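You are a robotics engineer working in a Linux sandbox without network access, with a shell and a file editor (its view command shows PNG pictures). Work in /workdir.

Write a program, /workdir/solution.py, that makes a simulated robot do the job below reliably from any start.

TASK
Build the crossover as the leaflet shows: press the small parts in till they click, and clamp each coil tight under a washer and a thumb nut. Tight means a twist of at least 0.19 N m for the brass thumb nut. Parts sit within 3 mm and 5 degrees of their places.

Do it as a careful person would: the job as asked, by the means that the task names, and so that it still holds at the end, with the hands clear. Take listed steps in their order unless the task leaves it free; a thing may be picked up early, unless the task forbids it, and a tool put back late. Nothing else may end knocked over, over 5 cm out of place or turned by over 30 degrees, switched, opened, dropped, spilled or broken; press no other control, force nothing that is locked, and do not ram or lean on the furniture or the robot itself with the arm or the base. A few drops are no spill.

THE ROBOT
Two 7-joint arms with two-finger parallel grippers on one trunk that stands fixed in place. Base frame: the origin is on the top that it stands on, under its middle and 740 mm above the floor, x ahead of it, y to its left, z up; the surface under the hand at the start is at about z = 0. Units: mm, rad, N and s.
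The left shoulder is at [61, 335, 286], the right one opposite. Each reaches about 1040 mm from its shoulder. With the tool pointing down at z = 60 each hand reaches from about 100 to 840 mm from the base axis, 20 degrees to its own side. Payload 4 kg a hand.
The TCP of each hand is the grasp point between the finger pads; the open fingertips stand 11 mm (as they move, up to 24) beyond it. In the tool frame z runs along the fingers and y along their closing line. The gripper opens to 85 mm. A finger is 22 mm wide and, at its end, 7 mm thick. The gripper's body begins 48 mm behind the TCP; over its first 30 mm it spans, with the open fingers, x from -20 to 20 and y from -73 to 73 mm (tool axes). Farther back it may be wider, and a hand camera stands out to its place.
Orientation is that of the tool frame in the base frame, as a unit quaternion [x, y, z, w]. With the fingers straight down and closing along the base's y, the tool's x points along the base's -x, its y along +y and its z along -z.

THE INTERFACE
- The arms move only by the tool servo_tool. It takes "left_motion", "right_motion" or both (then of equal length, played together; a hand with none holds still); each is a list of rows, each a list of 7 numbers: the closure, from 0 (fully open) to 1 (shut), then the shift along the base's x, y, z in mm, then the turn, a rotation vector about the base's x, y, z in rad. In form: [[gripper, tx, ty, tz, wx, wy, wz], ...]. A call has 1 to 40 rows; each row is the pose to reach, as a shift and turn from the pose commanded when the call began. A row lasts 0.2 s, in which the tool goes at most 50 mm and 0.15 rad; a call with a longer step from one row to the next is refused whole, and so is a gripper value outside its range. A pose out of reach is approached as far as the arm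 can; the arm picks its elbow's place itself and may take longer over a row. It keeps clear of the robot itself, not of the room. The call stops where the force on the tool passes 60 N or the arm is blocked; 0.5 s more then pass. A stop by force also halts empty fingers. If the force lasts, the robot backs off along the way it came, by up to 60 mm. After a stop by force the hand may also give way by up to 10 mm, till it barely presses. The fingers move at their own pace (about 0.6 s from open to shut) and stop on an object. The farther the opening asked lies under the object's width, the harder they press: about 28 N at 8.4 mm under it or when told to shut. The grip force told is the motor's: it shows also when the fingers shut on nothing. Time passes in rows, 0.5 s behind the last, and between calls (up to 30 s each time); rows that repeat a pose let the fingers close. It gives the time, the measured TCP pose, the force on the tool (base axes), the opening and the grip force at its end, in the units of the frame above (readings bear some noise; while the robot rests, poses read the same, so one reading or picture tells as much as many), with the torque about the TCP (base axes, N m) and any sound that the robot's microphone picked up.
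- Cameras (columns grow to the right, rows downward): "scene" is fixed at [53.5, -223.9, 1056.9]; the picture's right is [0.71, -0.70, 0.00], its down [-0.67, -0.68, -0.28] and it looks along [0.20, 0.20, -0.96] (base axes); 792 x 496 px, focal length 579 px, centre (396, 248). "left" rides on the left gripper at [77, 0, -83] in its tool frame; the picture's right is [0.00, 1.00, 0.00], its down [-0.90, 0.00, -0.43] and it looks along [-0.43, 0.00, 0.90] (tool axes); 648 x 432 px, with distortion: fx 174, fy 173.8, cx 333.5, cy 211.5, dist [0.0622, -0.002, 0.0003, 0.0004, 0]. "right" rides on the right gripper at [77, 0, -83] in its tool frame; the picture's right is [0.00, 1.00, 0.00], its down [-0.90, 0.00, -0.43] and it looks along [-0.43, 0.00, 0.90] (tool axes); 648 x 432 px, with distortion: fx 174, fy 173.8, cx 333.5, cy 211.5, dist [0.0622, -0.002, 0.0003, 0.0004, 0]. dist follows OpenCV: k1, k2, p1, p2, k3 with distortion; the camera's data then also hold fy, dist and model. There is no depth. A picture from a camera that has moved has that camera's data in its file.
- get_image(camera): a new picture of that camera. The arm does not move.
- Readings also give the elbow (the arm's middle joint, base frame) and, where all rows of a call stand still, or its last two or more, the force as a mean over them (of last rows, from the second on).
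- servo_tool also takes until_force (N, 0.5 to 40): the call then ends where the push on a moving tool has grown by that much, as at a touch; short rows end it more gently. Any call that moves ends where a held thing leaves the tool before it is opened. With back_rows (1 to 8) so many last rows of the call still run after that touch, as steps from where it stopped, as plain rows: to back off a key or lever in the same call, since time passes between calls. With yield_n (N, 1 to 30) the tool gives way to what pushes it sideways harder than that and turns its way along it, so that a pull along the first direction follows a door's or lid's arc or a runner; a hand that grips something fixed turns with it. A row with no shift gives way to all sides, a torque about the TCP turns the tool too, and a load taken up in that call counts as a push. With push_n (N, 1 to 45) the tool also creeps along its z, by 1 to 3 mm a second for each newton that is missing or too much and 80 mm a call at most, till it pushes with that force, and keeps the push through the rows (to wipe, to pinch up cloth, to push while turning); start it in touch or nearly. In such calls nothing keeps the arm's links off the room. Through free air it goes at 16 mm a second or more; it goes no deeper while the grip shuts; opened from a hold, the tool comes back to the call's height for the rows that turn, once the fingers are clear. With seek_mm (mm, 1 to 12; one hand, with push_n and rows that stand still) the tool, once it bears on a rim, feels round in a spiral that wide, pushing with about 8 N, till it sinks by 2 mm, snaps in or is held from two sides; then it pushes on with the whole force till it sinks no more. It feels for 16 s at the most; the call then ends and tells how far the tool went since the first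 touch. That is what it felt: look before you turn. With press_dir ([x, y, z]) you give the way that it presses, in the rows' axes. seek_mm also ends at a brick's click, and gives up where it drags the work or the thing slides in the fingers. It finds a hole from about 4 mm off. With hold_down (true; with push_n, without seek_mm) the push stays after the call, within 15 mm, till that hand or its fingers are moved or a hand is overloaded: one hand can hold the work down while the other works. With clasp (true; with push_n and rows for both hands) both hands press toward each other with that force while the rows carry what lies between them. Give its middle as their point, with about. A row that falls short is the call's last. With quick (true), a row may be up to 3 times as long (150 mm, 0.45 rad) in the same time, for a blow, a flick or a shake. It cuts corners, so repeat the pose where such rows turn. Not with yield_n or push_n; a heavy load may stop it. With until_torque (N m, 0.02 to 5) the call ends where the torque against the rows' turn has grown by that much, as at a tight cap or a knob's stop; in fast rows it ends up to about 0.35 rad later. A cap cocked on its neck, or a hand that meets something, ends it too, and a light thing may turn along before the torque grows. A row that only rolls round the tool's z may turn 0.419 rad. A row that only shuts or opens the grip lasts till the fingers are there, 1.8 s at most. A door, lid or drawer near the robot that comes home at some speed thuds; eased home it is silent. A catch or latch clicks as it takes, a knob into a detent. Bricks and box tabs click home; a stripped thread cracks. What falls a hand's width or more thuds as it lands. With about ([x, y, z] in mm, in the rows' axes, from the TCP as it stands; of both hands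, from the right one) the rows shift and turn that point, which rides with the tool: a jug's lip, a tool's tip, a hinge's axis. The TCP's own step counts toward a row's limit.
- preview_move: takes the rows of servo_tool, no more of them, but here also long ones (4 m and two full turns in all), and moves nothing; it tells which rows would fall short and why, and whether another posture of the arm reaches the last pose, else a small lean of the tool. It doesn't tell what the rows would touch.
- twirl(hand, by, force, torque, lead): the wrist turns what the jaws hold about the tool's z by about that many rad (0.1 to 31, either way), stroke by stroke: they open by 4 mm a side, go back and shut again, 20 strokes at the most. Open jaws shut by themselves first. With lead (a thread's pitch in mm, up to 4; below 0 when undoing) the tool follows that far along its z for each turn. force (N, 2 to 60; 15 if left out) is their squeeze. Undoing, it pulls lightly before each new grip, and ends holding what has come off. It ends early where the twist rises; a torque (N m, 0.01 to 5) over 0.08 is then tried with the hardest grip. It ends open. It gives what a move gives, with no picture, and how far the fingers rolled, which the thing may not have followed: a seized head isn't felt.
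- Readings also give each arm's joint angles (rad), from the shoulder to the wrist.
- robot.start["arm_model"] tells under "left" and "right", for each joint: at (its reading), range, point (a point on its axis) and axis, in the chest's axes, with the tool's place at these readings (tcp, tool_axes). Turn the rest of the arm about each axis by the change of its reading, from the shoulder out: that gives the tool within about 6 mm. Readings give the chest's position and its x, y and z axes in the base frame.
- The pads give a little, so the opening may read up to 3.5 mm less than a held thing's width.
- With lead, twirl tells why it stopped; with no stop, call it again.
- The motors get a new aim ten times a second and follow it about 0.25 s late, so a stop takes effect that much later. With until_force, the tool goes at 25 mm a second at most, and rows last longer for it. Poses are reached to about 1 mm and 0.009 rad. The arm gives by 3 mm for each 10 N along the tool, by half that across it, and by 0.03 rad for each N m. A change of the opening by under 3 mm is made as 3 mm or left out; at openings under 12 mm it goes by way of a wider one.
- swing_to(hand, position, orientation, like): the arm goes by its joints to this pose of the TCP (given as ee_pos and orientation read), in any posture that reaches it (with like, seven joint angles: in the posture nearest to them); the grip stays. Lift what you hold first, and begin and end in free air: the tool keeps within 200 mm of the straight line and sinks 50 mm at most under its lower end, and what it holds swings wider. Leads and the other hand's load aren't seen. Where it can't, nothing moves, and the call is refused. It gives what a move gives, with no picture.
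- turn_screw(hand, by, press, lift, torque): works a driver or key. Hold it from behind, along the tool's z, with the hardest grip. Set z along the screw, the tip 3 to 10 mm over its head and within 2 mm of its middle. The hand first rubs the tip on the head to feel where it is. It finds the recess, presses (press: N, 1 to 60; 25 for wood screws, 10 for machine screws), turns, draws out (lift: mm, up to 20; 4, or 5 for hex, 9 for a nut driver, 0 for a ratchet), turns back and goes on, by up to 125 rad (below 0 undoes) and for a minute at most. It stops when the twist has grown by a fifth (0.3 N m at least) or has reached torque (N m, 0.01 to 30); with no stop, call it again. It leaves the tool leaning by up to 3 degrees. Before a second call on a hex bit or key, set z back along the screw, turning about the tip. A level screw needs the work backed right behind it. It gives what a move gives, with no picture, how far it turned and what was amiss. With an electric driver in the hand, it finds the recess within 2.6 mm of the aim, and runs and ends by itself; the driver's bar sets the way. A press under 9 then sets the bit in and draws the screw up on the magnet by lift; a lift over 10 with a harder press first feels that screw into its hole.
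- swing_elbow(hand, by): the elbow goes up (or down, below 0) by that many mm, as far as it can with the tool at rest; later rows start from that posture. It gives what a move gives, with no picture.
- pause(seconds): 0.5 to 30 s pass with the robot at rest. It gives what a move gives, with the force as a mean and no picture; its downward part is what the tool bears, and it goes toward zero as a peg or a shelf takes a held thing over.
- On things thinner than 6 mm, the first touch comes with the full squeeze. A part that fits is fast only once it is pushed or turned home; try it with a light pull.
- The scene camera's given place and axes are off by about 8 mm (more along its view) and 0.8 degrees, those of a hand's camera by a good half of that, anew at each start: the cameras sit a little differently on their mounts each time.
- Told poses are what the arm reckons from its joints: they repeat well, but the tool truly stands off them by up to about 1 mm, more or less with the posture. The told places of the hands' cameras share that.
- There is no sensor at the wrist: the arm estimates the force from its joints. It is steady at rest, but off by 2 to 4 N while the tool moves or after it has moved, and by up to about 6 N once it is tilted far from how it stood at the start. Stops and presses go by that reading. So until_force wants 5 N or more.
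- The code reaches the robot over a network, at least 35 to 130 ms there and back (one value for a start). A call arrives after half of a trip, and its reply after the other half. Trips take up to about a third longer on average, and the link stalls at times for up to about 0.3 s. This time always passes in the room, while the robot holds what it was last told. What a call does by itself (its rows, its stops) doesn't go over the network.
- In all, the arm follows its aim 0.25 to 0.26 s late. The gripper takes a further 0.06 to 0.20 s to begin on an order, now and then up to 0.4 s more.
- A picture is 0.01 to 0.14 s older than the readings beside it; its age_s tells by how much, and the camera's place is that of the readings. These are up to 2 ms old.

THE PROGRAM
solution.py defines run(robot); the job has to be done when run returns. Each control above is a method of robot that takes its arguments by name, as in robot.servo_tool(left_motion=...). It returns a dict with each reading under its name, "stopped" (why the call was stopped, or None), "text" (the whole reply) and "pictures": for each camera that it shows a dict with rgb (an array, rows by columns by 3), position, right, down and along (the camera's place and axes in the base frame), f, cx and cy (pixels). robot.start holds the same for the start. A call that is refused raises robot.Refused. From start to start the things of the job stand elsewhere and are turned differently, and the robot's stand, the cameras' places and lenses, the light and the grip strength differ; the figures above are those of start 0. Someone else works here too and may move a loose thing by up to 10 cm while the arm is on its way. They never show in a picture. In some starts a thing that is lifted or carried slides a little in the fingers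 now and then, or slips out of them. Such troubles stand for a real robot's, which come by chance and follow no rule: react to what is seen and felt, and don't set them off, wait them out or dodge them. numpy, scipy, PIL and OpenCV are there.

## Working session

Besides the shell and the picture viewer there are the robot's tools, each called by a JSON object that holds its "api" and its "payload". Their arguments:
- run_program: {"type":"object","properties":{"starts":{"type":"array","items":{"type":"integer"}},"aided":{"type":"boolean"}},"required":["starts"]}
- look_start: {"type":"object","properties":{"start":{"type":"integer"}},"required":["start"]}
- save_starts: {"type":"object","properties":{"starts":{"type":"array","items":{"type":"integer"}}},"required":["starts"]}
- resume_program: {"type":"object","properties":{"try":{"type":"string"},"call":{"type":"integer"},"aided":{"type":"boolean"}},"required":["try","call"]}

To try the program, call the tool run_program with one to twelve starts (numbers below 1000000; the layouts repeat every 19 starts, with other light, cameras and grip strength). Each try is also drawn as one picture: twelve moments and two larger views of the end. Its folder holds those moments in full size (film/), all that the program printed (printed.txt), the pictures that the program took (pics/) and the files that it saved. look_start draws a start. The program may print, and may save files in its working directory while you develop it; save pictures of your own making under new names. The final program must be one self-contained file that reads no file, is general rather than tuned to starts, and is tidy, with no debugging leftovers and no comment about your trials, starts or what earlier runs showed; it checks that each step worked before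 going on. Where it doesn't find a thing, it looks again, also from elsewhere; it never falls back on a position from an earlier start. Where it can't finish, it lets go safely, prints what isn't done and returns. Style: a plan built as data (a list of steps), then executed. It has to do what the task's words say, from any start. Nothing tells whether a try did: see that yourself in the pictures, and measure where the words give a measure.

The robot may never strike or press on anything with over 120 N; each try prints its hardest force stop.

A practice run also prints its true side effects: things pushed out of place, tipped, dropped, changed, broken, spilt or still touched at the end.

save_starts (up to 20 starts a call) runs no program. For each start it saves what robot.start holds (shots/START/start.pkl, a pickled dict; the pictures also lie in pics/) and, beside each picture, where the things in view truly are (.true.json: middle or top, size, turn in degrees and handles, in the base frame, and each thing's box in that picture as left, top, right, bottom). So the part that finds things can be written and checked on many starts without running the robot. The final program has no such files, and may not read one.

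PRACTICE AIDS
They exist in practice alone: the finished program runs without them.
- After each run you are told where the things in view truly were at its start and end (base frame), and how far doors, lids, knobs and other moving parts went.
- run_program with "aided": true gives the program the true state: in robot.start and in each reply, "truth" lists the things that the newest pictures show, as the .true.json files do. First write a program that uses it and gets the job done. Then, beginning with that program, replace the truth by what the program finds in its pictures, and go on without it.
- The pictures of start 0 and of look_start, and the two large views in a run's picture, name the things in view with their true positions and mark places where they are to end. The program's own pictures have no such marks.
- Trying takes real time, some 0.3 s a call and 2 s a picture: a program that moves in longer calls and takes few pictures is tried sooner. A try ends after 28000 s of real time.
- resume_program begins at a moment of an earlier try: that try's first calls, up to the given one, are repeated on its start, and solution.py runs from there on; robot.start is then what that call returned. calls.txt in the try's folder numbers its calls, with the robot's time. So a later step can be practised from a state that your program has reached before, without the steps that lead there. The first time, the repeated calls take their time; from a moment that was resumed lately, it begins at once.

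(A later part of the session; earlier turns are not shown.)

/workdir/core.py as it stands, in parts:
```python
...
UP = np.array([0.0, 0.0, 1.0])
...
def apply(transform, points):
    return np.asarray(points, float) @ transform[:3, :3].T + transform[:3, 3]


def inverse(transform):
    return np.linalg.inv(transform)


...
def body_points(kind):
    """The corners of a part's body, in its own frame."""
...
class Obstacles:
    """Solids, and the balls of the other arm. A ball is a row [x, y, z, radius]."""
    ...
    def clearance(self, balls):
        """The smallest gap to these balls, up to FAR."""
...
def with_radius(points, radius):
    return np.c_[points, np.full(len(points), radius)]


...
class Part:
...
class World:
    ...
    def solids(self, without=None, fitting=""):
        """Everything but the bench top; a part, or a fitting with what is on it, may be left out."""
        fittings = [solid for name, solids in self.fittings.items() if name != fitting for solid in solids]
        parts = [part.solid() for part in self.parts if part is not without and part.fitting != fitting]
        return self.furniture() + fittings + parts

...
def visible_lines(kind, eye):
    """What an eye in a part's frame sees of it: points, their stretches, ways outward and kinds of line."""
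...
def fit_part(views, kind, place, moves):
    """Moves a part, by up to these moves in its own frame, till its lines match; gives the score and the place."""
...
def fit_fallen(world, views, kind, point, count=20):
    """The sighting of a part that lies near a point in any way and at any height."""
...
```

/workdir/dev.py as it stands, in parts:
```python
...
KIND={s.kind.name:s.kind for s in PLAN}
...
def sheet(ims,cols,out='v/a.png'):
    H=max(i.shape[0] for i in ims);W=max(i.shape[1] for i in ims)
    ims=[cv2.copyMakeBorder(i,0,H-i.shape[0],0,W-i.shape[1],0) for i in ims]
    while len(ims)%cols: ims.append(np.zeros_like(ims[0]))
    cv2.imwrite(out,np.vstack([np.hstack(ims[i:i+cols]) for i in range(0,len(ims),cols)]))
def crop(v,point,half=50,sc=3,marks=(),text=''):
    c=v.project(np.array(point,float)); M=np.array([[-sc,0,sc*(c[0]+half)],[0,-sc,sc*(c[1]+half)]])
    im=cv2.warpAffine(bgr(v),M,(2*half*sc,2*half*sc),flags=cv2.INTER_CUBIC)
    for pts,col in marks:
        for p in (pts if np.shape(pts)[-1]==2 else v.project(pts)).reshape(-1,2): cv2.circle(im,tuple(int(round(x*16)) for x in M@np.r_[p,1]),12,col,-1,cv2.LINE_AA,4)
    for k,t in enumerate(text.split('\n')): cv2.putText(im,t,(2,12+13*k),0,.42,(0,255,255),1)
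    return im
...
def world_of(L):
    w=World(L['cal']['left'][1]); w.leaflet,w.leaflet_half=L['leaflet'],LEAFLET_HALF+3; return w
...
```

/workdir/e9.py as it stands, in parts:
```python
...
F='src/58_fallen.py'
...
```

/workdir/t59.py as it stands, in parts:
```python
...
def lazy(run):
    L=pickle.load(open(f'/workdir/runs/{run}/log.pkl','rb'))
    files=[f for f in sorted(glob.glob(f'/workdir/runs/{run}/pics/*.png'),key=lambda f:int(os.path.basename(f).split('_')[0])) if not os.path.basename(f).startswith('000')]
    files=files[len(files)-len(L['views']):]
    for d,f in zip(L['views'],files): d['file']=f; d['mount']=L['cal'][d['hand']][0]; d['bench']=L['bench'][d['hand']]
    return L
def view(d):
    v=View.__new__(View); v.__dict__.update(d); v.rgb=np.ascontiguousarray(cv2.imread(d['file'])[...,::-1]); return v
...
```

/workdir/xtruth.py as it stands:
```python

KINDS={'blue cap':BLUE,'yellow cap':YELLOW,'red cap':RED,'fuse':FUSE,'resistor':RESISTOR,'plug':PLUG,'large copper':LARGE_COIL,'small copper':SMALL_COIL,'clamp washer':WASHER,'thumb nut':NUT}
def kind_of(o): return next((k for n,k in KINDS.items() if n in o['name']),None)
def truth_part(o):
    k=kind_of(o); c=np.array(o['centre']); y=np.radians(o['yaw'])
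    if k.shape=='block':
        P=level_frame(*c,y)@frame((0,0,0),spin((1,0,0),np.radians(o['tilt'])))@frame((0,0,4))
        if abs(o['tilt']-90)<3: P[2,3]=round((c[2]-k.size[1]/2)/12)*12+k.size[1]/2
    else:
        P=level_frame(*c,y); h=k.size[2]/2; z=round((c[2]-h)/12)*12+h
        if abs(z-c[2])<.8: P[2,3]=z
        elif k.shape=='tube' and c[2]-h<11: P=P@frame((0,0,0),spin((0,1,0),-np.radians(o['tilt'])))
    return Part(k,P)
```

```bash
cd /workdir && cat > t90.py <<'E'
from dev import *
from t59 import lazy,view
import core
L=lazy(sys.argv[1]); F=[f for f in L['fits'] if f['count']==20 and f['step']==int(sys.argv[2])]; ims=[]
print([L['cal'][h][1][:3,3] for h in ('left','right')])
ff=core.fit_flat
def spy(w,v,k,p):
    s,q=ff(w,v,k,p); print('    free',p[:3,3],p[2,:3],f'{fit_part(v,k,p,[np.r_[.01,0,0,0,0,0]])[0]:.2f}','flat',q[:3,3],f'{s:.2f}'); return s,q
core.fit_flat=spy
for f in F[:int(sys.argv[3])]:
    w=world_of(L)
    for n,p,ft in f['parts']:
        q=Part(KIND[n],p); q.fitting=ft; w.parts.append(q)
    V=[view(L['views'][i]) for i in f['views']]; k=KIND[f['kind']]
    for c in (6,20):
        s=fit_fallen(w,V,k,f['point'],c); print(V[0].hand,len(V),c,f'{s.score:.2f}',s.part.awkward,s.part.middle, 'room',Obstacles(w.solids()).clearance(with_radius(apply(s.part.place,body_points(k))+3*UP,0)).round())
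    ims+=[crop(v,s.part.middle,45,3,[(apply(s.part.place,visible_lines(k,apply(inverse(s.part.place),v.eye))[0]),(0,0,255))]) for v in V]
sheet(ims[:15],5)
E
python3 t90.py 044_start125 9 3
```

```text
[array([340.49,  69.66,  -1.29]), array([340.09,  70.49,  -0.14])]
    free [440.18 282.47   8.1 ] [-0.02  0.    1.  ] 0.70 flat [439.88 282.09  10.  ] 0.64
left 5 6 1.10 True [440.18 282.47   8.1 ] room 37.0
    free [440.18 282.47   8.1 ] [-0.02  0.    1.  ] 0.70 flat [439.88 282.09  10.  ] 0.64
left 5 20 1.10 True [440.18 282.47   8.1 ] room 37.0
    free [411.04 269.44   7.8 ] [0.01 0.   1.  ] 0.69 flat [410.99 269.18  10.  ] 0.61
left 5 6 1.08 True [411.04 269.44   7.8 ] room 39.0
    free [411.04 269.44   7.8 ] [0.01 0.   1.  ] 0.69 flat [410.99 269.18  10.  ] 0.61
left 5 20 1.08 True [411.04 269.44   7.8 ] room 39.0
    free [411.29 268.28   8.4 ] [-0.02  0.    1.  ] 0.76 flat [411.29 268.02  10.  ] 0.70
left 5 6 1.15 True [411.29 268.28   8.4 ] room 38.0
    free [411.29 268.28   8.4 ] [-0.02  0.    1.  ] 0.76 flat [411.29 268.02  10.  ] 0.70
left 5 20 1.15 True [411.29 268.28   8.4 ] room 38.0
```

```bash
cd /workdir; ls src; wc -l src/*; cat src/58_fallen.py
```

```text
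00_head.py
10_job.py
20_geom.py
30_arm.py
40_vision.py
50_hand.py
55_world.py
57_parts.py
58_fallen.py
60_plan.py
70_build.py
    16 src/00_head.py
    64 src/10_job.py
   229 src/20_geom.py
   118 src/30_arm.py
   195 src/40_vision.py
   192 src/50_hand.py
    87 src/55_world.py
   282 src/57_parts.py
   149 src/58_fallen.py
   369 src/60_plan.py
   440 src/70_build.py
  2141 total


# ---------------------------------------------------------------- finding a part that may lie in any way

LEAD, SURE = 0.5, 0.7  # the scores that are worth a close look, and that end a search
FLAT = 0.06  # what speaks for lying flat on the bench rather than nearly so
LOOKALIKES = {"white": ("blue", "yellow", "red", "green", "brass"), "copper": ("coil", "yellow", "brass"),
              "brass": ("coil", "yellow", "white")}  # the other parts on which a colour may show


def outline_of(view, points):
    return cv2.convexHull(view.project(points).round().astype(np.int32))


def unexplained(world, view, colour):
    """A view's map of a colour, without the hand, the leaflet's foot and the known parts that may show it."""
    foot, top = np.array(LEAFLET_PROFILE[:2])
    strip = [(x, *point) for x in (-27, 27) for point in (foot, foot + 0.3 * (top - foot))]
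    known = [apply(world.leaflet @ frame((x, 0, 0)), strip) for x in range(-189, 190, 54)]
    known += [apply(part.place, body_points(part.kind)) for part in world.parts
              if part.kind.colour in (colour, *LOOKALIKES.get(colour, ()))]
    values = view.colours[colour] * view.open_mask
    for points in known:
        cv2.fillConvexPoly(values, outline_of(view, points), 0)
    return values.astype(np.float32) / 255


def traces(world, views, kind, colour):
    """The points at which the views agree on an unexplained patch of a colour, the strongest first."""
    step, heights = 3, np.arange(8, 49, 8)
    ground = world.ground(step)
    maps = [np.sqrt(cv2.GaussianBlur(unexplained(world, view, colour), (0, 0), 1)) for view in views]
    plans = []
    for points in (ground + z * UP for z in heights):
        total, weights = 0, 0.2
        for view, values in zip(views, maps):
            way, pixels = (view.eye - points) / 200, view.project(points)
            weight = view.sample(pixels, view.open_mask) * way[..., 2] ** 3 / np.linalg.norm(way, axis=2) ** 5
            total, weights = total + weight * view.sample(pixels, values), weights + weight
        plans.append(cv2.GaussianBlur(total / weights, (0, 0), sum(kind.size[1:]) / 6 / step))
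    best = np.max(plans, axis=0)
    peaks = (best > 0.25) & (best == cv2.dilate(best, np.ones((11, 11), np.uint8)))
    points = ground[peaks] + heights[np.argmax(plans, axis=0)[peaks], None] * UP
    return list(points[np.argsort(-best[peaks])])


@functools.cache
def attitudes(kind):
    """Turns that are spread over all the ways in which a fallen part may come to rest."""
    pitches = {"tube": (0, 1, 2, 4), "block": (0, 1, 4), "disc": range(9 if kind == NUT else 5)}[kind.shape]
    angles = grid(np.arange(0, 16, 0.8), pitches, (0, 2, 4, 6) if kind.pitch else [0]) * np.pi / 8
    return Rotation.from_euler("ZYX", angles).as_matrix()


def filling(views, maps, kind, place, middles):
    """How well the maps fill a part's outline and end there, with the part moved to each of these middles."""
    scores = []
    for view, values in zip(views, maps):
        centre = view.project(place[:3, 3]).round().astype(np.int32)
        outline = outline_of(view, apply(place, body_points(kind))) - centre
        reach = min(np.abs(outline).max() + 5, 150)
        inner = cv2.fillConvexPoly(np.zeros((2 * reach + 1,) * 2, np.float32), outline + reach, 1)
        rim = cv2.dilate(inner, np.ones((9, 9), np.uint8)) - inner
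        window = cv2.getRectSubPix(values, (2 * reach + 81,) * 2, centre.tolist())
        response = cv2.matchTemplate(window, inner / inner.sum() - 0.7 * rim / (rim.sum() + 1), cv2.TM_CCORR)
        scores.append(view.sample(view.project(middles)[None] - centre + 40, response)[0])
    return np.mean(scores, axis=0)


def rough_places(world, views, maps, kind, point, count):
    """The few unlike places near a point at which a part's outline is filled best."""
    shifts = np.arange(-15, 16, 3)
    middles = point * (1, 1, 0) + grid(shifts, shifts, np.arange(6, 55, 3))
    room, ranked = middles[:, 2] - world.support(middles) + kind.size[0] / 4, []
    for turn in attitudes(kind):
        sunk = room + underside(kind, frame((0, 0, 0), turn)) < 0
        scores = filling(views, maps, kind, frame(point, turn), middles) - sunk
        ranked.append((scores.max() + 2 * FLAT * (abs(turn[2]).max() > 0.99), frame(middles[scores.argmax()], turn)))
    places, corners = [], body_points(kind)
    for _, place in sorted(ranked, key=lambda pair: -pair[0]):
        if all(cdist(apply(place, corners), apply(other, corners)).min(axis=1).max() > 4 for other in places):
            places.append(place)
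        if len(places) == count:
            break
    return places


def can_lie(world, part):
    """Whether a part would rest on something there, and not be inside the furniture or another part."""
    edges = with_radius(apply(part.place, part_edges(part.kind)[:, 0]), 0)
    return (Obstacles(world.solids() + [BENCH_TOP]).clearance(edges) < 7 and not overlaps(part, world.parts)
            and Obstacles(world.furniture() + [BENCH_TOP]).clearance(with_radius([part.middle], 0)) > 2)


def ways_up(world, kind, place):
    """The places with the same outline: a part rolled about its length, but not with its pins in the bench."""
    rolls = range(4) if kind.pitch else (0, 2) if kind == NUT else [0]
    places = [place @ nudge([0, 0, 0, roll * np.pi / 2, 0, 0]) for roll in rolls]
    tips = [apply(other, pin_points(kind)) for other in places]
    return [other for other, points in zip(places, tips)
            if not kind.pitch or (points[:, 2] - world.support(points)).max() > -4] or places


def fit_flat(world, views, kind, place):
    """The score and the place of the best fit that lies flat on what is under it."""
    flat = levelled(place)
    flat[2, 3] += world.support(flat[:3, 3]) - underside(kind, flat)
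    return fit_part(views, kind, flat, sliding(kind, flat, 3, 0.1))


def fit_fallen(world, views, kind, point, count=20):
    """The sighting of a part that lies near a point in any way and at any height."""
    maps = [unexplained(world, view, kind.colour) for view in views]
    if kind.colour == "coil":  # its dark faces are like much else, its copper isn't
        copper = [unexplained(world, view, "copper") for view in views]
        maps = [np.maximum(*pair) for pair in zip(maps, copper)]
    free = moves_of(kind, np.eye(3), [3] * 3, [0.2] * 3)

    def best(fits):
        return max(fits, key=lambda fit: fit[0])

    starts = rough_places(world, views, maps, kind, point, count)
    _, place = best(fit_part(views, kind, start, free) for start in starts)
    score, place = best(fit_part(views, kind, other, free) for other in ways_up(world, kind, place))
    place = min((place @ nudge(np.r_[0, 0, 0, angle * round_axis(kind)]) for angle in np.arange(0, np.pi, 0.02)),
                key=lambda turned: abs(turned[2, 1]))
    flat_score, flat = best(fit_flat(world, views, kind, other) for other in ways_up(world, kind, place))
    if flat_score + FLAT > score:
        room = Obstacles(world.solids()).clearance(with_radius(apply(flat, body_points(kind)) + 3 * UP, 0))
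        score, part = flat_score + FLAT, Part(kind, flat, awkward=room < 1 or world.on_board(flat[:3, 3]))
    else:
        part = Part(kind, place, awkward=True)
    score += 0.5 * filling(views, maps, kind, part.place, [part.middle])[0]
    if kind.colour == "coil":
        score += 3 * min(filling(views, copper, kind, part.place, [part.middle])[0], 0.15) - 0.1
    return Sighting(score * can_lie(world, part), part)


def leads(world, views, kind):
    """Where the views show something that may be a missing part of this kind, the likeliest first."""
    hidden, points = world.screens(), []
    known = [part.middle for part in world.parts if part.kind.colour == kind.colour]
    sources = [traces(world, views, kind, colour) for colour in [kind.colour] + ["copper"] * (kind.colour == "coil")]
    for source in sources + [[part.middle for part in guesses(world, views, [kind])]]:
        fresh = (point for point in source if best_views(views, kind, frame(point), hidden)
                 and all(np.linalg.norm(point - other) > 18 for other in points + known))
        points.extend(itertools.islice(fresh, 7))
    found = [fit_fallen(world, best_views(views, kind, frame(point), hidden), kind, point, 2) for point in points]
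    return [part.middle for score, part in sorted(found, key=lambda seen: -seen.score) if score > LEAD]
```

```bash
cd /workdir; cat t90.py; cat t80.py; cat t60.py; cat build.sh
```

```text
from dev import *
from t59 import lazy,view
import core
L=lazy(sys.argv[1]); F=[f for f in L['fits'] if f['count']==20 and f['step']==int(sys.argv[2])]; ims=[]
print([L['cal'][h][1][:3,3] for h in ('left','right')])
ff=core.fit_flat
def spy(w,v,k,p):
    s,q=ff(w,v,k,p); print('    free',p[:3,3],p[2,:3],f'{fit_part(v,k,p,[np.r_[.01,0,0,0,0,0]])[0]:.2f}','flat',q[:3,3],f'{s:.2f}'); return s,q
core.fit_flat=spy
for f in F[:int(sys.argv[3])]:
    w=world_of(L)
    for n,p,ft in f['parts']:
        q=Part(KIND[n],p); q.fitting=ft; w.parts.append(q)
    V=[view(L['views'][i]) for i in f['views']]; k=KIND[f['kind']]
    for c in (6,20):
        s=fit_fallen(w,V,k,f['point'],c); print(V[0].hand,len(V),c,f'{s.score:.2f}',s.part.awkward,s.part.middle, 'room',Obstacles(w.solids()).clearance(with_radius(apply(s.part.place,body_points(k))+3*UP,0)).round())
    ims+=[crop(v,s.part.middle,45,3,[(apply(s.part.place,visible_lines(k,apply(inverse(s.part.place),v.eye))[0]),(0,0,255))]) for v in V]
sheet(ims[:15],5)
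from dev import *
import core
L,vs=load('041_start123'); V={v.call:v for v in vs}
w=world_of(L); v=V[473]
w.parts=[]
for n,p,f in v.parts:
    q=Part(KIND[n],p); q.fitting=f; w.parts.append(q)
print([(p.kind.name,p.middle) for p in w.loose()])
views=[V[c] for c in (473,475,477,479,481)]
fp=core.fit_part
def spy(views,kind,place,moves):
    s,p=fp(views,kind,place,moves); print(len(moves),round(s,2),p[:3,3],p[:3,2]); return s,p
core.fit_part=spy
s=fit_fallen(w,views,NUT,np.array([245,27,11.])); print(s.score,s.part.middle,s.part.awkward)
sheet([crop(v,s.part.middle,40,5,[(apply(s.part.place,part_edges(NUT)[:,0]),(0,0,255))]) for v in views],5)
"""t60.py HALF [steps]: leads and fits on the collected drops"""
from dev import *
from t59 import view
import time
cases=pickle.load(open('drops.pkl','rb')); steps=[int(a) for a in sys.argv[2:]] or range(14)
for c in [c for c in cases if c['step'] in steps][int(sys.argv[1])::2]:
    kind=PLAN[c['step']].kind; w=World(c['board']); w.leaflet,w.leaflet_half=c['leaflet'],LEAFLET_HALF+6; P=np.array(c['truth']['centre'])
    for n,p,f in c['known']:
        q=Part(KIND[n],p); q.fitting=f; w.parts.append(q)
    t=time.time(); V=[view(d) for d in c['first']]; U=[view(d) for d in c['near']]
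    pts=leads(w,V,kind); mid=lambda q:apply(q.place,[0,0,-4 if kind.pitch else 0])
    tag=''.join('*' if np.linalg.norm(p-P)<20 else '-' for p in pts); out=[]
    for x in [next((p for p in pts if np.linalg.norm(p-P)<20),P+(4,-4,3))]:
        sc,q=fit_fallen(w,U,kind,x); tilt=np.degrees(np.arccos(np.clip(q.place[2,2],-1,1)))
        out.append(f"{sc:.2f}{'a'*int(q.awkward)} off {np.linalg.norm(mid(q)-P):.1f} tilt {tilt:.0f}/{c['truth']['tilt']}")
    bad=[f"{fit_fallen(w,V,kind,x).score:.2f}" for x in pts if np.linalg.norm(x-P)>=20][:2]
    print(c['run'][-2:],c['step'],kind.name[:9],apply(inverse(w.board),P).round(),int(np.linalg.norm((V[0].eye-P)[:2])),f'[{tag}]',*out,bad or '',f'{time.time()-t:.0f}s',flush=True)
#!/bin/bash
# build.sh [extra files...]: solution.py = the sources, then the extras
cd /workdir; cat src/[0-9]*.py > core.py; cat core.py "$@" > solution.py; python3 -c "import ast;ast.parse(open('solution.py').read())"
```

```bash
cd /workdir; cat src/60_plan.py
```

```text
# ---------------------------------------------------------------- planning

# A route rises straight to a pose, swings through some postures to above its goal and comes straight down.
Route = namedtuple("Route", "rise postures above goal arrival")
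Grasp = namedtuple("Grasp", "pose held width opening gap rank")
Move = namedtuple("Move", "hand part grasp route rest")   # rest: where it is laid down first, if at all
Drag = namedtuple("Drag", "hand part route shift")        # a slide under the shut fingertips
SWING_LEVEL = 72
DETOURS = [(380, 170), (300, 230), (480, 200), (300, 340), (420, 340)]   # radius and height
LOW_DETOURS = [(380, 100), (300, 100), (460, 100), (250, 100)]           # a load is kept low if it can be
LEVERS = np.array([600, 600, 300, 500, 300, 330, 90])
GRASP_TILTS = (0, -0.3, 0.3, -0.6, 0.6, -0.8, 0.75, -0.92, -1.04)
GRASP_SHIFTS = (0, 4, -4, 7.5, -7.5, 12, -12)
RESTING_TILTS = (-1.1, 0.8)
DROP = 14  # the most that a part is let fall where there is no other way to turn it over
MOST_DRAGS = 3
OPEN_SPOT = np.array([220.0, 0.0, 0.0])  # where both hands reach with any lean


class Space:
    """The room that one hand has among some obstacles, with a given opening and load."""

    def __init__(self, hand, obstacles, opening, kind=None, held=None):
        self.hand, self.obstacles = hand, obstacles
        self.balls, self.detours = hand_balls(opening), [DETOURS]
        if kind is not None:
            self.balls = np.vstack([self.balls, moved_balls(part_balls(kind), held)])
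            self.detours = [LOW_DETOURS, DETOURS]

    def gap(self, pose):
        balls = moved_balls(self.balls, tool_frame(pose))
        return min(self.obstacles.clearance(balls), GUARDED.clearance(balls))

    def arm_gap(self, angles):
        return self.obstacles.clearance(self.hand.chain.link_balls(self.hand.chain.forward(angles)[1]))

    def posture_gap(self, angles):
        tool, places, _ = self.hand.chain.forward(angles)
        return self.obstacles.clearance(np.vstack([moved_balls(self.balls, tool), self.hand.chain.link_balls(places)]))

    def follow(self, angles, start, end, margin):
        """The angles after a straight move; None if the arm can't make it or the hand comes too near something."""
        for pose in between([start, end]):
            angles = self.hand.chain.reach(angles, tool_frame(pose))
            if angles is None or self.gap(pose) < margin or any(alike(pose, other) for other in self.hand.barred):
                return None
        return angles

    def can_swing(self, start, end):
        """Whether the straight line between two postures keeps clear and doesn't dip; it may leave a tight spot."""
        margin = min(16, self.posture_gap(start) - 1.5, self.posture_gap(end) - 1.5)
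        line = np.linspace(start, end, 3 + int(np.abs(end - start) @ LEVERS / 30))
        heights = [self.hand.chain.forward(angles)[0][2, 3] for angles in (start, end, *line[2::5])]
        return (min(heights) > min(heights[:2]) - 25
                and all(self.posture_gap(angles) > max(margin, 2) for angles in (end, *line[4::8], *line[4:]))
                and all(self.posture_gap(angles) > margin for angles in line[:4]))

    def aloft(self, pose):
        """Poses near this one from which a swing may begin: if it can be, with hand and load above all parts."""
        up = max(0, SWING_LEVEL - lowest_point(self.balls, pose))
        return [raised(pose, up), backed(pose, up / np.cos(pose[4])), raised(pose, up + 50), backed(pose, 50), pose]

    def ways(self, start, end):
        """Postures to go through between two others, the shortest ways first."""
        yield [end]
        middle = (start + end) / 2
        before, after = np.r_[middle[:6], start[6]], np.r_[middle[:6], end[6]]
        patterns = [middle], [start, end], [start], [end], [start, before, end], [start, before, after, end]
        for detours, stops in itertools.product(self.detours, patterns):
            for radius, height in detours:
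                yield [self.hand.chain.upright(stop, radius, height) for stop in stops] + [end]

    def endings(self, goal, onward):
        """The poses and postures from which the hand can come straight to a goal, and go on from there."""
        for above in self.aloft(goal):
            found = []
            for angles in self.hand.chain.postures(above):
                arrival = self.follow(angles, above, goal, min(4, self.gap(goal) - 1))
                last = None if arrival is None else onward(arrival)
                if last is not None and min(self.arm_gap(arrival), self.arm_gap(last)) > 12:
                    found.append((above, angles, arrival))
            if found:
                return found
        return []

    def route(self, start, angles, goal, onward=lambda angles: angles, endings=None, escapes=()):
        """A free way from a pose and its angles to a goal; None if there is none."""
        endings = sorted(endings or self.endings(goal, onward), key=lambda end: np.abs(end[1] - angles).sum())
        margin = min(4, self.gap(start) - 1)
        for (above, end, arrival), rise in itertools.product(endings, [*self.aloft(start), *escapes]):
            first = angles if np.allclose(rise, start) else self.follow(angles, start, rise, margin)
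            for postures in self.ways(first, end) if first is not None else ():
                if all(self.can_swing(*leg) for leg in zip([first] + postures, postures)):
                    return Route(rise, postures, above, goal, arrival)
        return None


def escapes(pose):
    """Poses to which a cramped hand may first go straight: higher, aside and more upright."""
    shifts = grid((40, 120), (0, -80, 80), (0, -80, 80))[:, ::-1]
    return [np.r_[pose[:3] + shift, pose[3], lean * pose[4:]] for shift in shifts for lean in (0, 0.5, 1)]


def in_reach(hand, pose):
    return any(map(hand.chain.allows, hand.chain.rough_postures(pose)))


def grip_lines(kind):
    """Where the jaws may close on a part: the line and its middle in the part's frame, the width and a cost."""
    middle = np.zeros(3)
    if kind.shape == "disc":
        return [(line, middle, kind.size[0], 0) for line in ring(1, 0, 16)[:8]] + [(UP, middle, kind.size[2], 0)]
    lines = [(line, middle, width, 0) for line, width in zip(np.eye(3), kind.size)]
    if kind.shape == "tube":
        lines += [(unit(np.array([0, side, 1])), middle, kind.size[1], 0) for side in (-1, 1)]
    if 0 < kind.pitch < 2 * FINGER_HALF:
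        lines[2] = (UP, -UP * PIN_LENGTH / 2, kind.size[2] + PIN_LENGTH, 3)
    return lines


def grasp_poses(part):
    """Each way to set the pads on a part as it lies: the tool's pose, the part's width and a cost.
    Heights count from the closing line and square to it."""
    kind, rotation = part.kind, part.place[:3, :3]
    axis = rotation @ round_axis(kind)
    for line, middle, width, cost in grip_lines(kind):
        closing, middle = rotation @ line, apply(part.place, middle)
        if abs(closing[2]) > 0.45:
            continue
        up = unit(UP - closing[2] * closing)
        heights = (apply(part.place, body_points(kind)) - middle) @ up
        lowest = heights.min() + 1.8
        curved = axis.any() and abs(axis[2]) < 0.7 and abs(axis @ closing) < 0.5
        deep = max(lowest, heights.max() - min(kind.size) + kind.grip)
        lows = [kind.grip - kind.size[1] / 2] if curved else [deep, 1]
        for sign, tilt, low in itertools.product((1, -1), GRASP_TILTS, lows):
            if low > heights.max() - 4.5 or kind.pitch and line[2] and abs(tilt) > 0.6:
                continue
            pose = np.array([*middle, heading(sign * closing) - np.pi / 2, tilt, np.arcsin(sign * closing[2])])
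            tips = grid((-FINGER_HALF, FINGER_HALF), [0], [fingertip(width)]) @ tool_frame(pose)[:3, :3].T
            ahead = level(pose[3])
            pose[:3] += ahead * (FINGER_HALF * np.cos(tilt) * tilt - tips.mean(axis=0) @ ahead)
            pose[:3] += up * (max(low - curved * 2 * FINGER_HALF * abs(np.sin(tilt)), lowest) - (tips @ up).min())
            yield pose, width, cost + 2 * (low > lows[0]) + abs(tilt) * (2 if curved else 1)


def grasp_gap(hand, obstacles, pose, width, opening):
    """The room round the hand as it comes down open and as it shuts."""
    gaps = [Space(hand, obstacles, opening).gap(raised(pose, up)) for up in (0, HOVER / 2, HOVER)]
    return min(gaps + [Space(hand, obstacles, width).gap(pose)])


def centred(held, planned):
    """A part's frame in the hand once the jaws have squared it and drawn it to their middle."""
    turn = turn_between(planned[:3, :3], held[:3, :3])[1]
    return frame((held[0, 3], planned[1, 3], held[2, 3]), spin((0, 1, 0), turn) @ planned[:3, :3])


def tool_poses_at(place, kind, held, tilts):
    """The tool's poses that bring a held part to a place, with the hand level and tilted within limits."""
    poses = []
    for symmetry in symmetries(kind):
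        tool = place @ symmetry @ inverse(held)
        if tool[2, 2] < -0.3 and abs(tool[2, 1]) < 0.06:
            poses.append(tool_pose(tool))
    return [pose for pose in poses if tilts[0] <= pose[4] <= tilts[1]]


def seat_poses(step, board, held):
    if step.kind.shape == "tube" and abs(held[1, 0]) > 0.5 or step.kind.pitch and abs(held[1, 2]) > 0.5:
        return []
    tilts = (-0.1, 0.72) if step.kind.pitch else (-0.07, 0.07)
    return tool_poses_at(board @ frame(step.seat), step.kind, held, tilts)


def seat_hover(step):
    """How far over its seat a part clears the fitting."""
    lowest = step.seat[2] + outer_points(step.kind)[:, 2].min()
    return FITTING_TOPS[step.fitting] + 7 - lowest


def resting_poses(place, kind, held, width, drop=DROP):
    """The tool's poses that lay a held part at a place, or let it fall the last bit where the hand can't go so low."""
    poses = tool_poses_at(place, kind, held, RESTING_TILTS)
    lifts = [2 - lowest_point(hand_balls(width + 8), pose) for pose in poses]
    return [raised(pose, max(lift, 0)) for pose, lift in zip(poses, lifts) if lift < drop]


def resting_turns(part):
    """How a part may be laid down: the usual way, a nut that is upside down on its rim, or else as it lies."""
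    same = levelled(part.place)[:3, :3]
    halfway = [spin((1, 0, 0), np.pi / 2)] if part.kind == NUT and same[2, 2] < -0.5 else []
    return [lying_turn(part.kind), *halfway, same]


class Planner:
    """Chooses the hand, the grasp and, for a part that lies awkwardly, a better place to lay it."""

    def __init__(self, rig, world):
        self.rig, self.world = rig, world
        self.failed = []  # the moves that went wrong in this step
        self.drags = 0    # and how often a part was dragged in it

    def doubts(self, hand, pose):
        """What speaks against a grasp: a long turn, and like ones that failed."""
        failed = sum(move.hand is hand and alike(move.grasp.pose, pose) for move in self.failed)
        return 0.1 * abs(wrap(pose[3] - hand.pose[3])) + 1.5 * failed

    def obstacles(self, hand, without=None, fitting="", more=(BENCH_TOP,)):
        """The other arm counts at its berth, since it goes there first."""
        return Obstacles(self.world.solids(without, fitting) + list(more), hand.other.chain.balls(hand.other.berth))

    def grasps(self, hand, part, without, wanted=lambda held: True, least_gap=1.2):
        """The wanted grasps that are in reach and have room, the best first."""
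        obstacles, found = self.obstacles(hand, without, more=()), []
        for middle, width, cost in grasp_poses(part):
            if lowest_point(hand_balls(width) * (1, 1, 1, 1.1), middle) < 1 or not in_reach(hand, middle):
                continue
            for aside in GRASP_SHIFTS:
                pose = np.r_[middle[:3] + aside * np.cos(middle[4]) * level(middle[3]), middle[3:]]
                held = inverse(tool_frame(pose)) @ part.place
                if not wanted(held) or abs(aside) > 8 and (least_gap > 0 or width > 26):
                    break
                gap, play = max((min(grasp_gap(hand, obstacles, pose, width, width + play), play / 2), play)
                                for play in (14, 10, 7, 5))
                if gap > least_gap:
                    rank = min(gap, 5, 3 * gap) - cost - 0.25 * abs(aside) - self.doubts(hand, pose)
                    found.append(Grasp(pose, held, width, width + play, gap, rank))
                if gap > 4 or gap < -9:
                    break
        return sorted(found, key=lambda grasp: -grasp.rank)

    def delivery(self, hand, part, held, width, start, angles, goals, hover, fitting=""):
        """The first goal to which the held part can be carried and lowered, with the route to above it."""
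        carrying = Space(hand, self.obstacles(hand, part), width, part.kind, held)
        leaving = Space(hand, self.obstacles(hand, part, fitting), width + 8)

        def effort(goal):
            return min((np.abs(end - angles).sum() + 1.2 * abs(end[6]) for end in hand.chain.rough_postures(goal)
                        if hand.chain.allows(end)), default=np.inf)

        for goal in sorted(goals, key=effort):
            over = raised(goal, hover)
            if in_reach(hand, goal) and min(leaving.gap(goal), carrying.gap(over) - 2) > 1:
                route = carrying.route(start, angles, over, lambda end: leaving.follow(end, over, raised(goal, -1), -1))
                if route:
                    return goal, route
        return None

    def approach(self, hand, part, without, pose, opening):
        """The route to over a pose at a part, from where the arm can come down to it; None if there is none."""
        space = Space(hand, self.obstacles(hand, without, more=(part.solid(), BENCH_TOP)), opening)
        hover = raised(pose, HOVER)
        return space.route(hand.pose, hand.angles, hover, lambda end: space.follow(end, hover, pose, -np.inf))

    def hands_for(self, point):
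        return sorted(self.rig.hands, key=lambda hand: 60 * hand.parked - hand.side * point[1])

    def direct_move(self, step, part, without, least_rank, tries=4):
        for hand in self.hands_for(part.middle):
            def goals(held):
                return [pose for pose in seat_poses(step, hand.board, held) if in_reach(hand, pose)]

            for grasp in self.grasps(hand, part, without, goals)[:tries]:
                route = grasp.rank >= least_rank and self.approach(hand, part, without, grasp.pose, grasp.opening)
                if route and self.delivery(hand, without, grasp.held, grasp.width, route.goal, route.arrival,
                                           goals(grasp.held), seat_hover(step), step.fitting):
                    return Move(hand, part, grasp, route, None)
        return None

    def free_places(self, part, near, turn):
        """Places with this turn on the bare bench and with room round them, the nearest first."""
        kind, obstacles = part.kind, Obstacles(self.world.solids(part))
        spots = apply(self.world.board, grid(np.arange(-360, 361, 40), np.arange(-330, 91, 40), [12]))
        spots = [spot for spot in spots if obstacles.clearance(with_radius([spot], 0)) > kind.size[0] / 2 + 24]
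        spots.sort(key=lambda spot: np.linalg.norm((spot - near[:3])[:2]) + 0.5 * np.linalg.norm(spot - OPEN_SPOT))
        count = 12 if kind.pitch else 1 if abs(turn[2] @ round_axis(kind)) > 0.9 else 4
        return [frame((*spot[:2], np.abs(turn[2]) @ kind.size / 2), spin(UP, 2 * np.pi * k / count) @ turn)
                for spot in spots for k in range(count)]

    def carrying_move(self, part, grasps, places, drop=DROP, suits=lambda index: True):
        """A move that takes the part with one of the hands' grasps to the first of the places that suits."""
        def targets(hand, grasp):
            for index, place in enumerate(places):
                goals = [pose for pose in resting_poses(place, part.kind, grasp.held, grasp.width, drop)
                         if in_reach(hand, pose)]
                if goals and suits(index):
                    yield place, goals

        grasps = [(hand, grasp) for hand, grasp in grasps
                  if places and resting_poses(places[0], part.kind, grasp.held, grasp.width, drop)]
        routes = ((hand, grasp, self.approach(hand, part, part, grasp.pose, grasp.opening)) for hand, grasp in grasps)
        for hand, grasp, route in itertools.islice((entry for entry in routes if entry[2]), 10):
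            for place, goals in itertools.islice(targets(hand, grasp), 25):
                if self.delivery(hand, part, grasp.held, grasp.width, route.goal, route.arrival, goals, HOVER):
                    return Move(hand, part, grasp, route, place)
        return None

    def any_grasps(self, part, least_gap):
        grasps = [(hand, grasp) for hand in self.hands_for(part.middle)
                  for grasp in self.grasps(hand, part, part, least_gap=least_gap)]
        return sorted(grasps, key=lambda pair: -pair[1].rank)

    def resting_move(self, step, part):
        """A move to a place from where the part can go straight to its seat."""
        places = self.free_places(part, part.middle, lying_turn(part.kind))

        @functools.cache
        def suits(index):
            return self.direct_move(step, Part(part.kind, places[index]), part, 3, tries=2) is not None

        return self.carrying_move(part, self.any_grasps(part, 1.2), places, 3, suits)

    def clearing_move(self, part, least_gap):
        """A move that only brings the part into the open, in front of the robot."""
        grasps = self.any_grasps(part, least_gap)
        for turn in resting_turns(part):
            places = [place for place in self.free_places(part, OPEN_SPOT, turn)
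                      if np.linalg.norm(place[:3, 3] - part.middle) > 50]
            move = self.carrying_move(part, grasps, places)
            if move:
                return move
        return None

    def slides(self, part):
        """The shifts by which a part can slide on what it lies on, the shortest first."""
        obstacles, edges = Obstacles(self.world.solids(part)), apply(part.place, part_edges(part.kind)[:, 0]) + 2 * UP
        least = min(obstacles.clearance(with_radius(edges, 0)) - 0.3, 0.5)
        for distance, way in itertools.product((12, 20, 32, 50), ring(1, 0, 16)):
            swept = np.vstack(edges + np.linspace(0, distance * way, 8)[:, None])
            stays_up = np.ptp(self.world.support([part.middle, part.middle + (distance + 5) * way])) == 0
            if stays_up and obstacles.clearance(with_radius(swept, 0)) > least:
                yield distance * way

    def drags_of(self, hand, part):
        """The poses and shifts with which the shut fingertips can slide a part to where the fingers get round it."""
        obstacles, top = self.obstacles(hand, part, more=()), apply(part.place, outer_points(part.kind))[:, 2].max()
        space = Space(hand, obstacles, 0)
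        grips = [(pose, width) for pose, width, cost in grasp_poses(part) if cost < 0.7]
        for shift in self.slides(part):
            by = np.r_[shift, 0, 0, 0]
            if any(grasp_gap(hand, obstacles, pose + by, width, width + 12) > 1.2 for pose, width in grips):
                for yaw in np.arange(8) * np.pi / 4:
                    pose = np.r_[part.middle[:2], top + fingertip(0), yaw, 0, 0] + 3 * unit(by)
                    if in_reach(hand, pose) and min(map(space.gap, np.linspace(pose, pose + by, 5))) > 2:
                        yield pose, shift

    def dragging_move(self, part):
        for hand in self.hands_for(part.middle):
            for pose, shift in itertools.islice(self.drags_of(hand, part), 12):
                route = self.approach(hand, part, part, pose, 0)
                if route:
                    return Drag(hand, part, route, shift)
        return None

    def choose(self, step):
        parts = sorted(self.world.loose(step.kind),
                       key=lambda part: np.linalg.norm(part.middle - apply(self.world.board, step.seat)))
        ways = [lambda part: not part.awkward and self.direct_move(step, part, part, 1.5),
                lambda part: self.resting_move(step, part),
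                lambda part: not part.awkward and self.direct_move(step, part, part, -5),
                lambda part: self.clearing_move(part, 1.2),
                lambda part: self.drags < MOST_DRAGS and self.dragging_move(part),
                lambda part: self.clearing_move(part, -2)]
        for way, part in sorted(itertools.product(ways, parts), key=lambda pair: not pair[1].awkward):
            move = way(part)
            if move:
                return move
        return None
```

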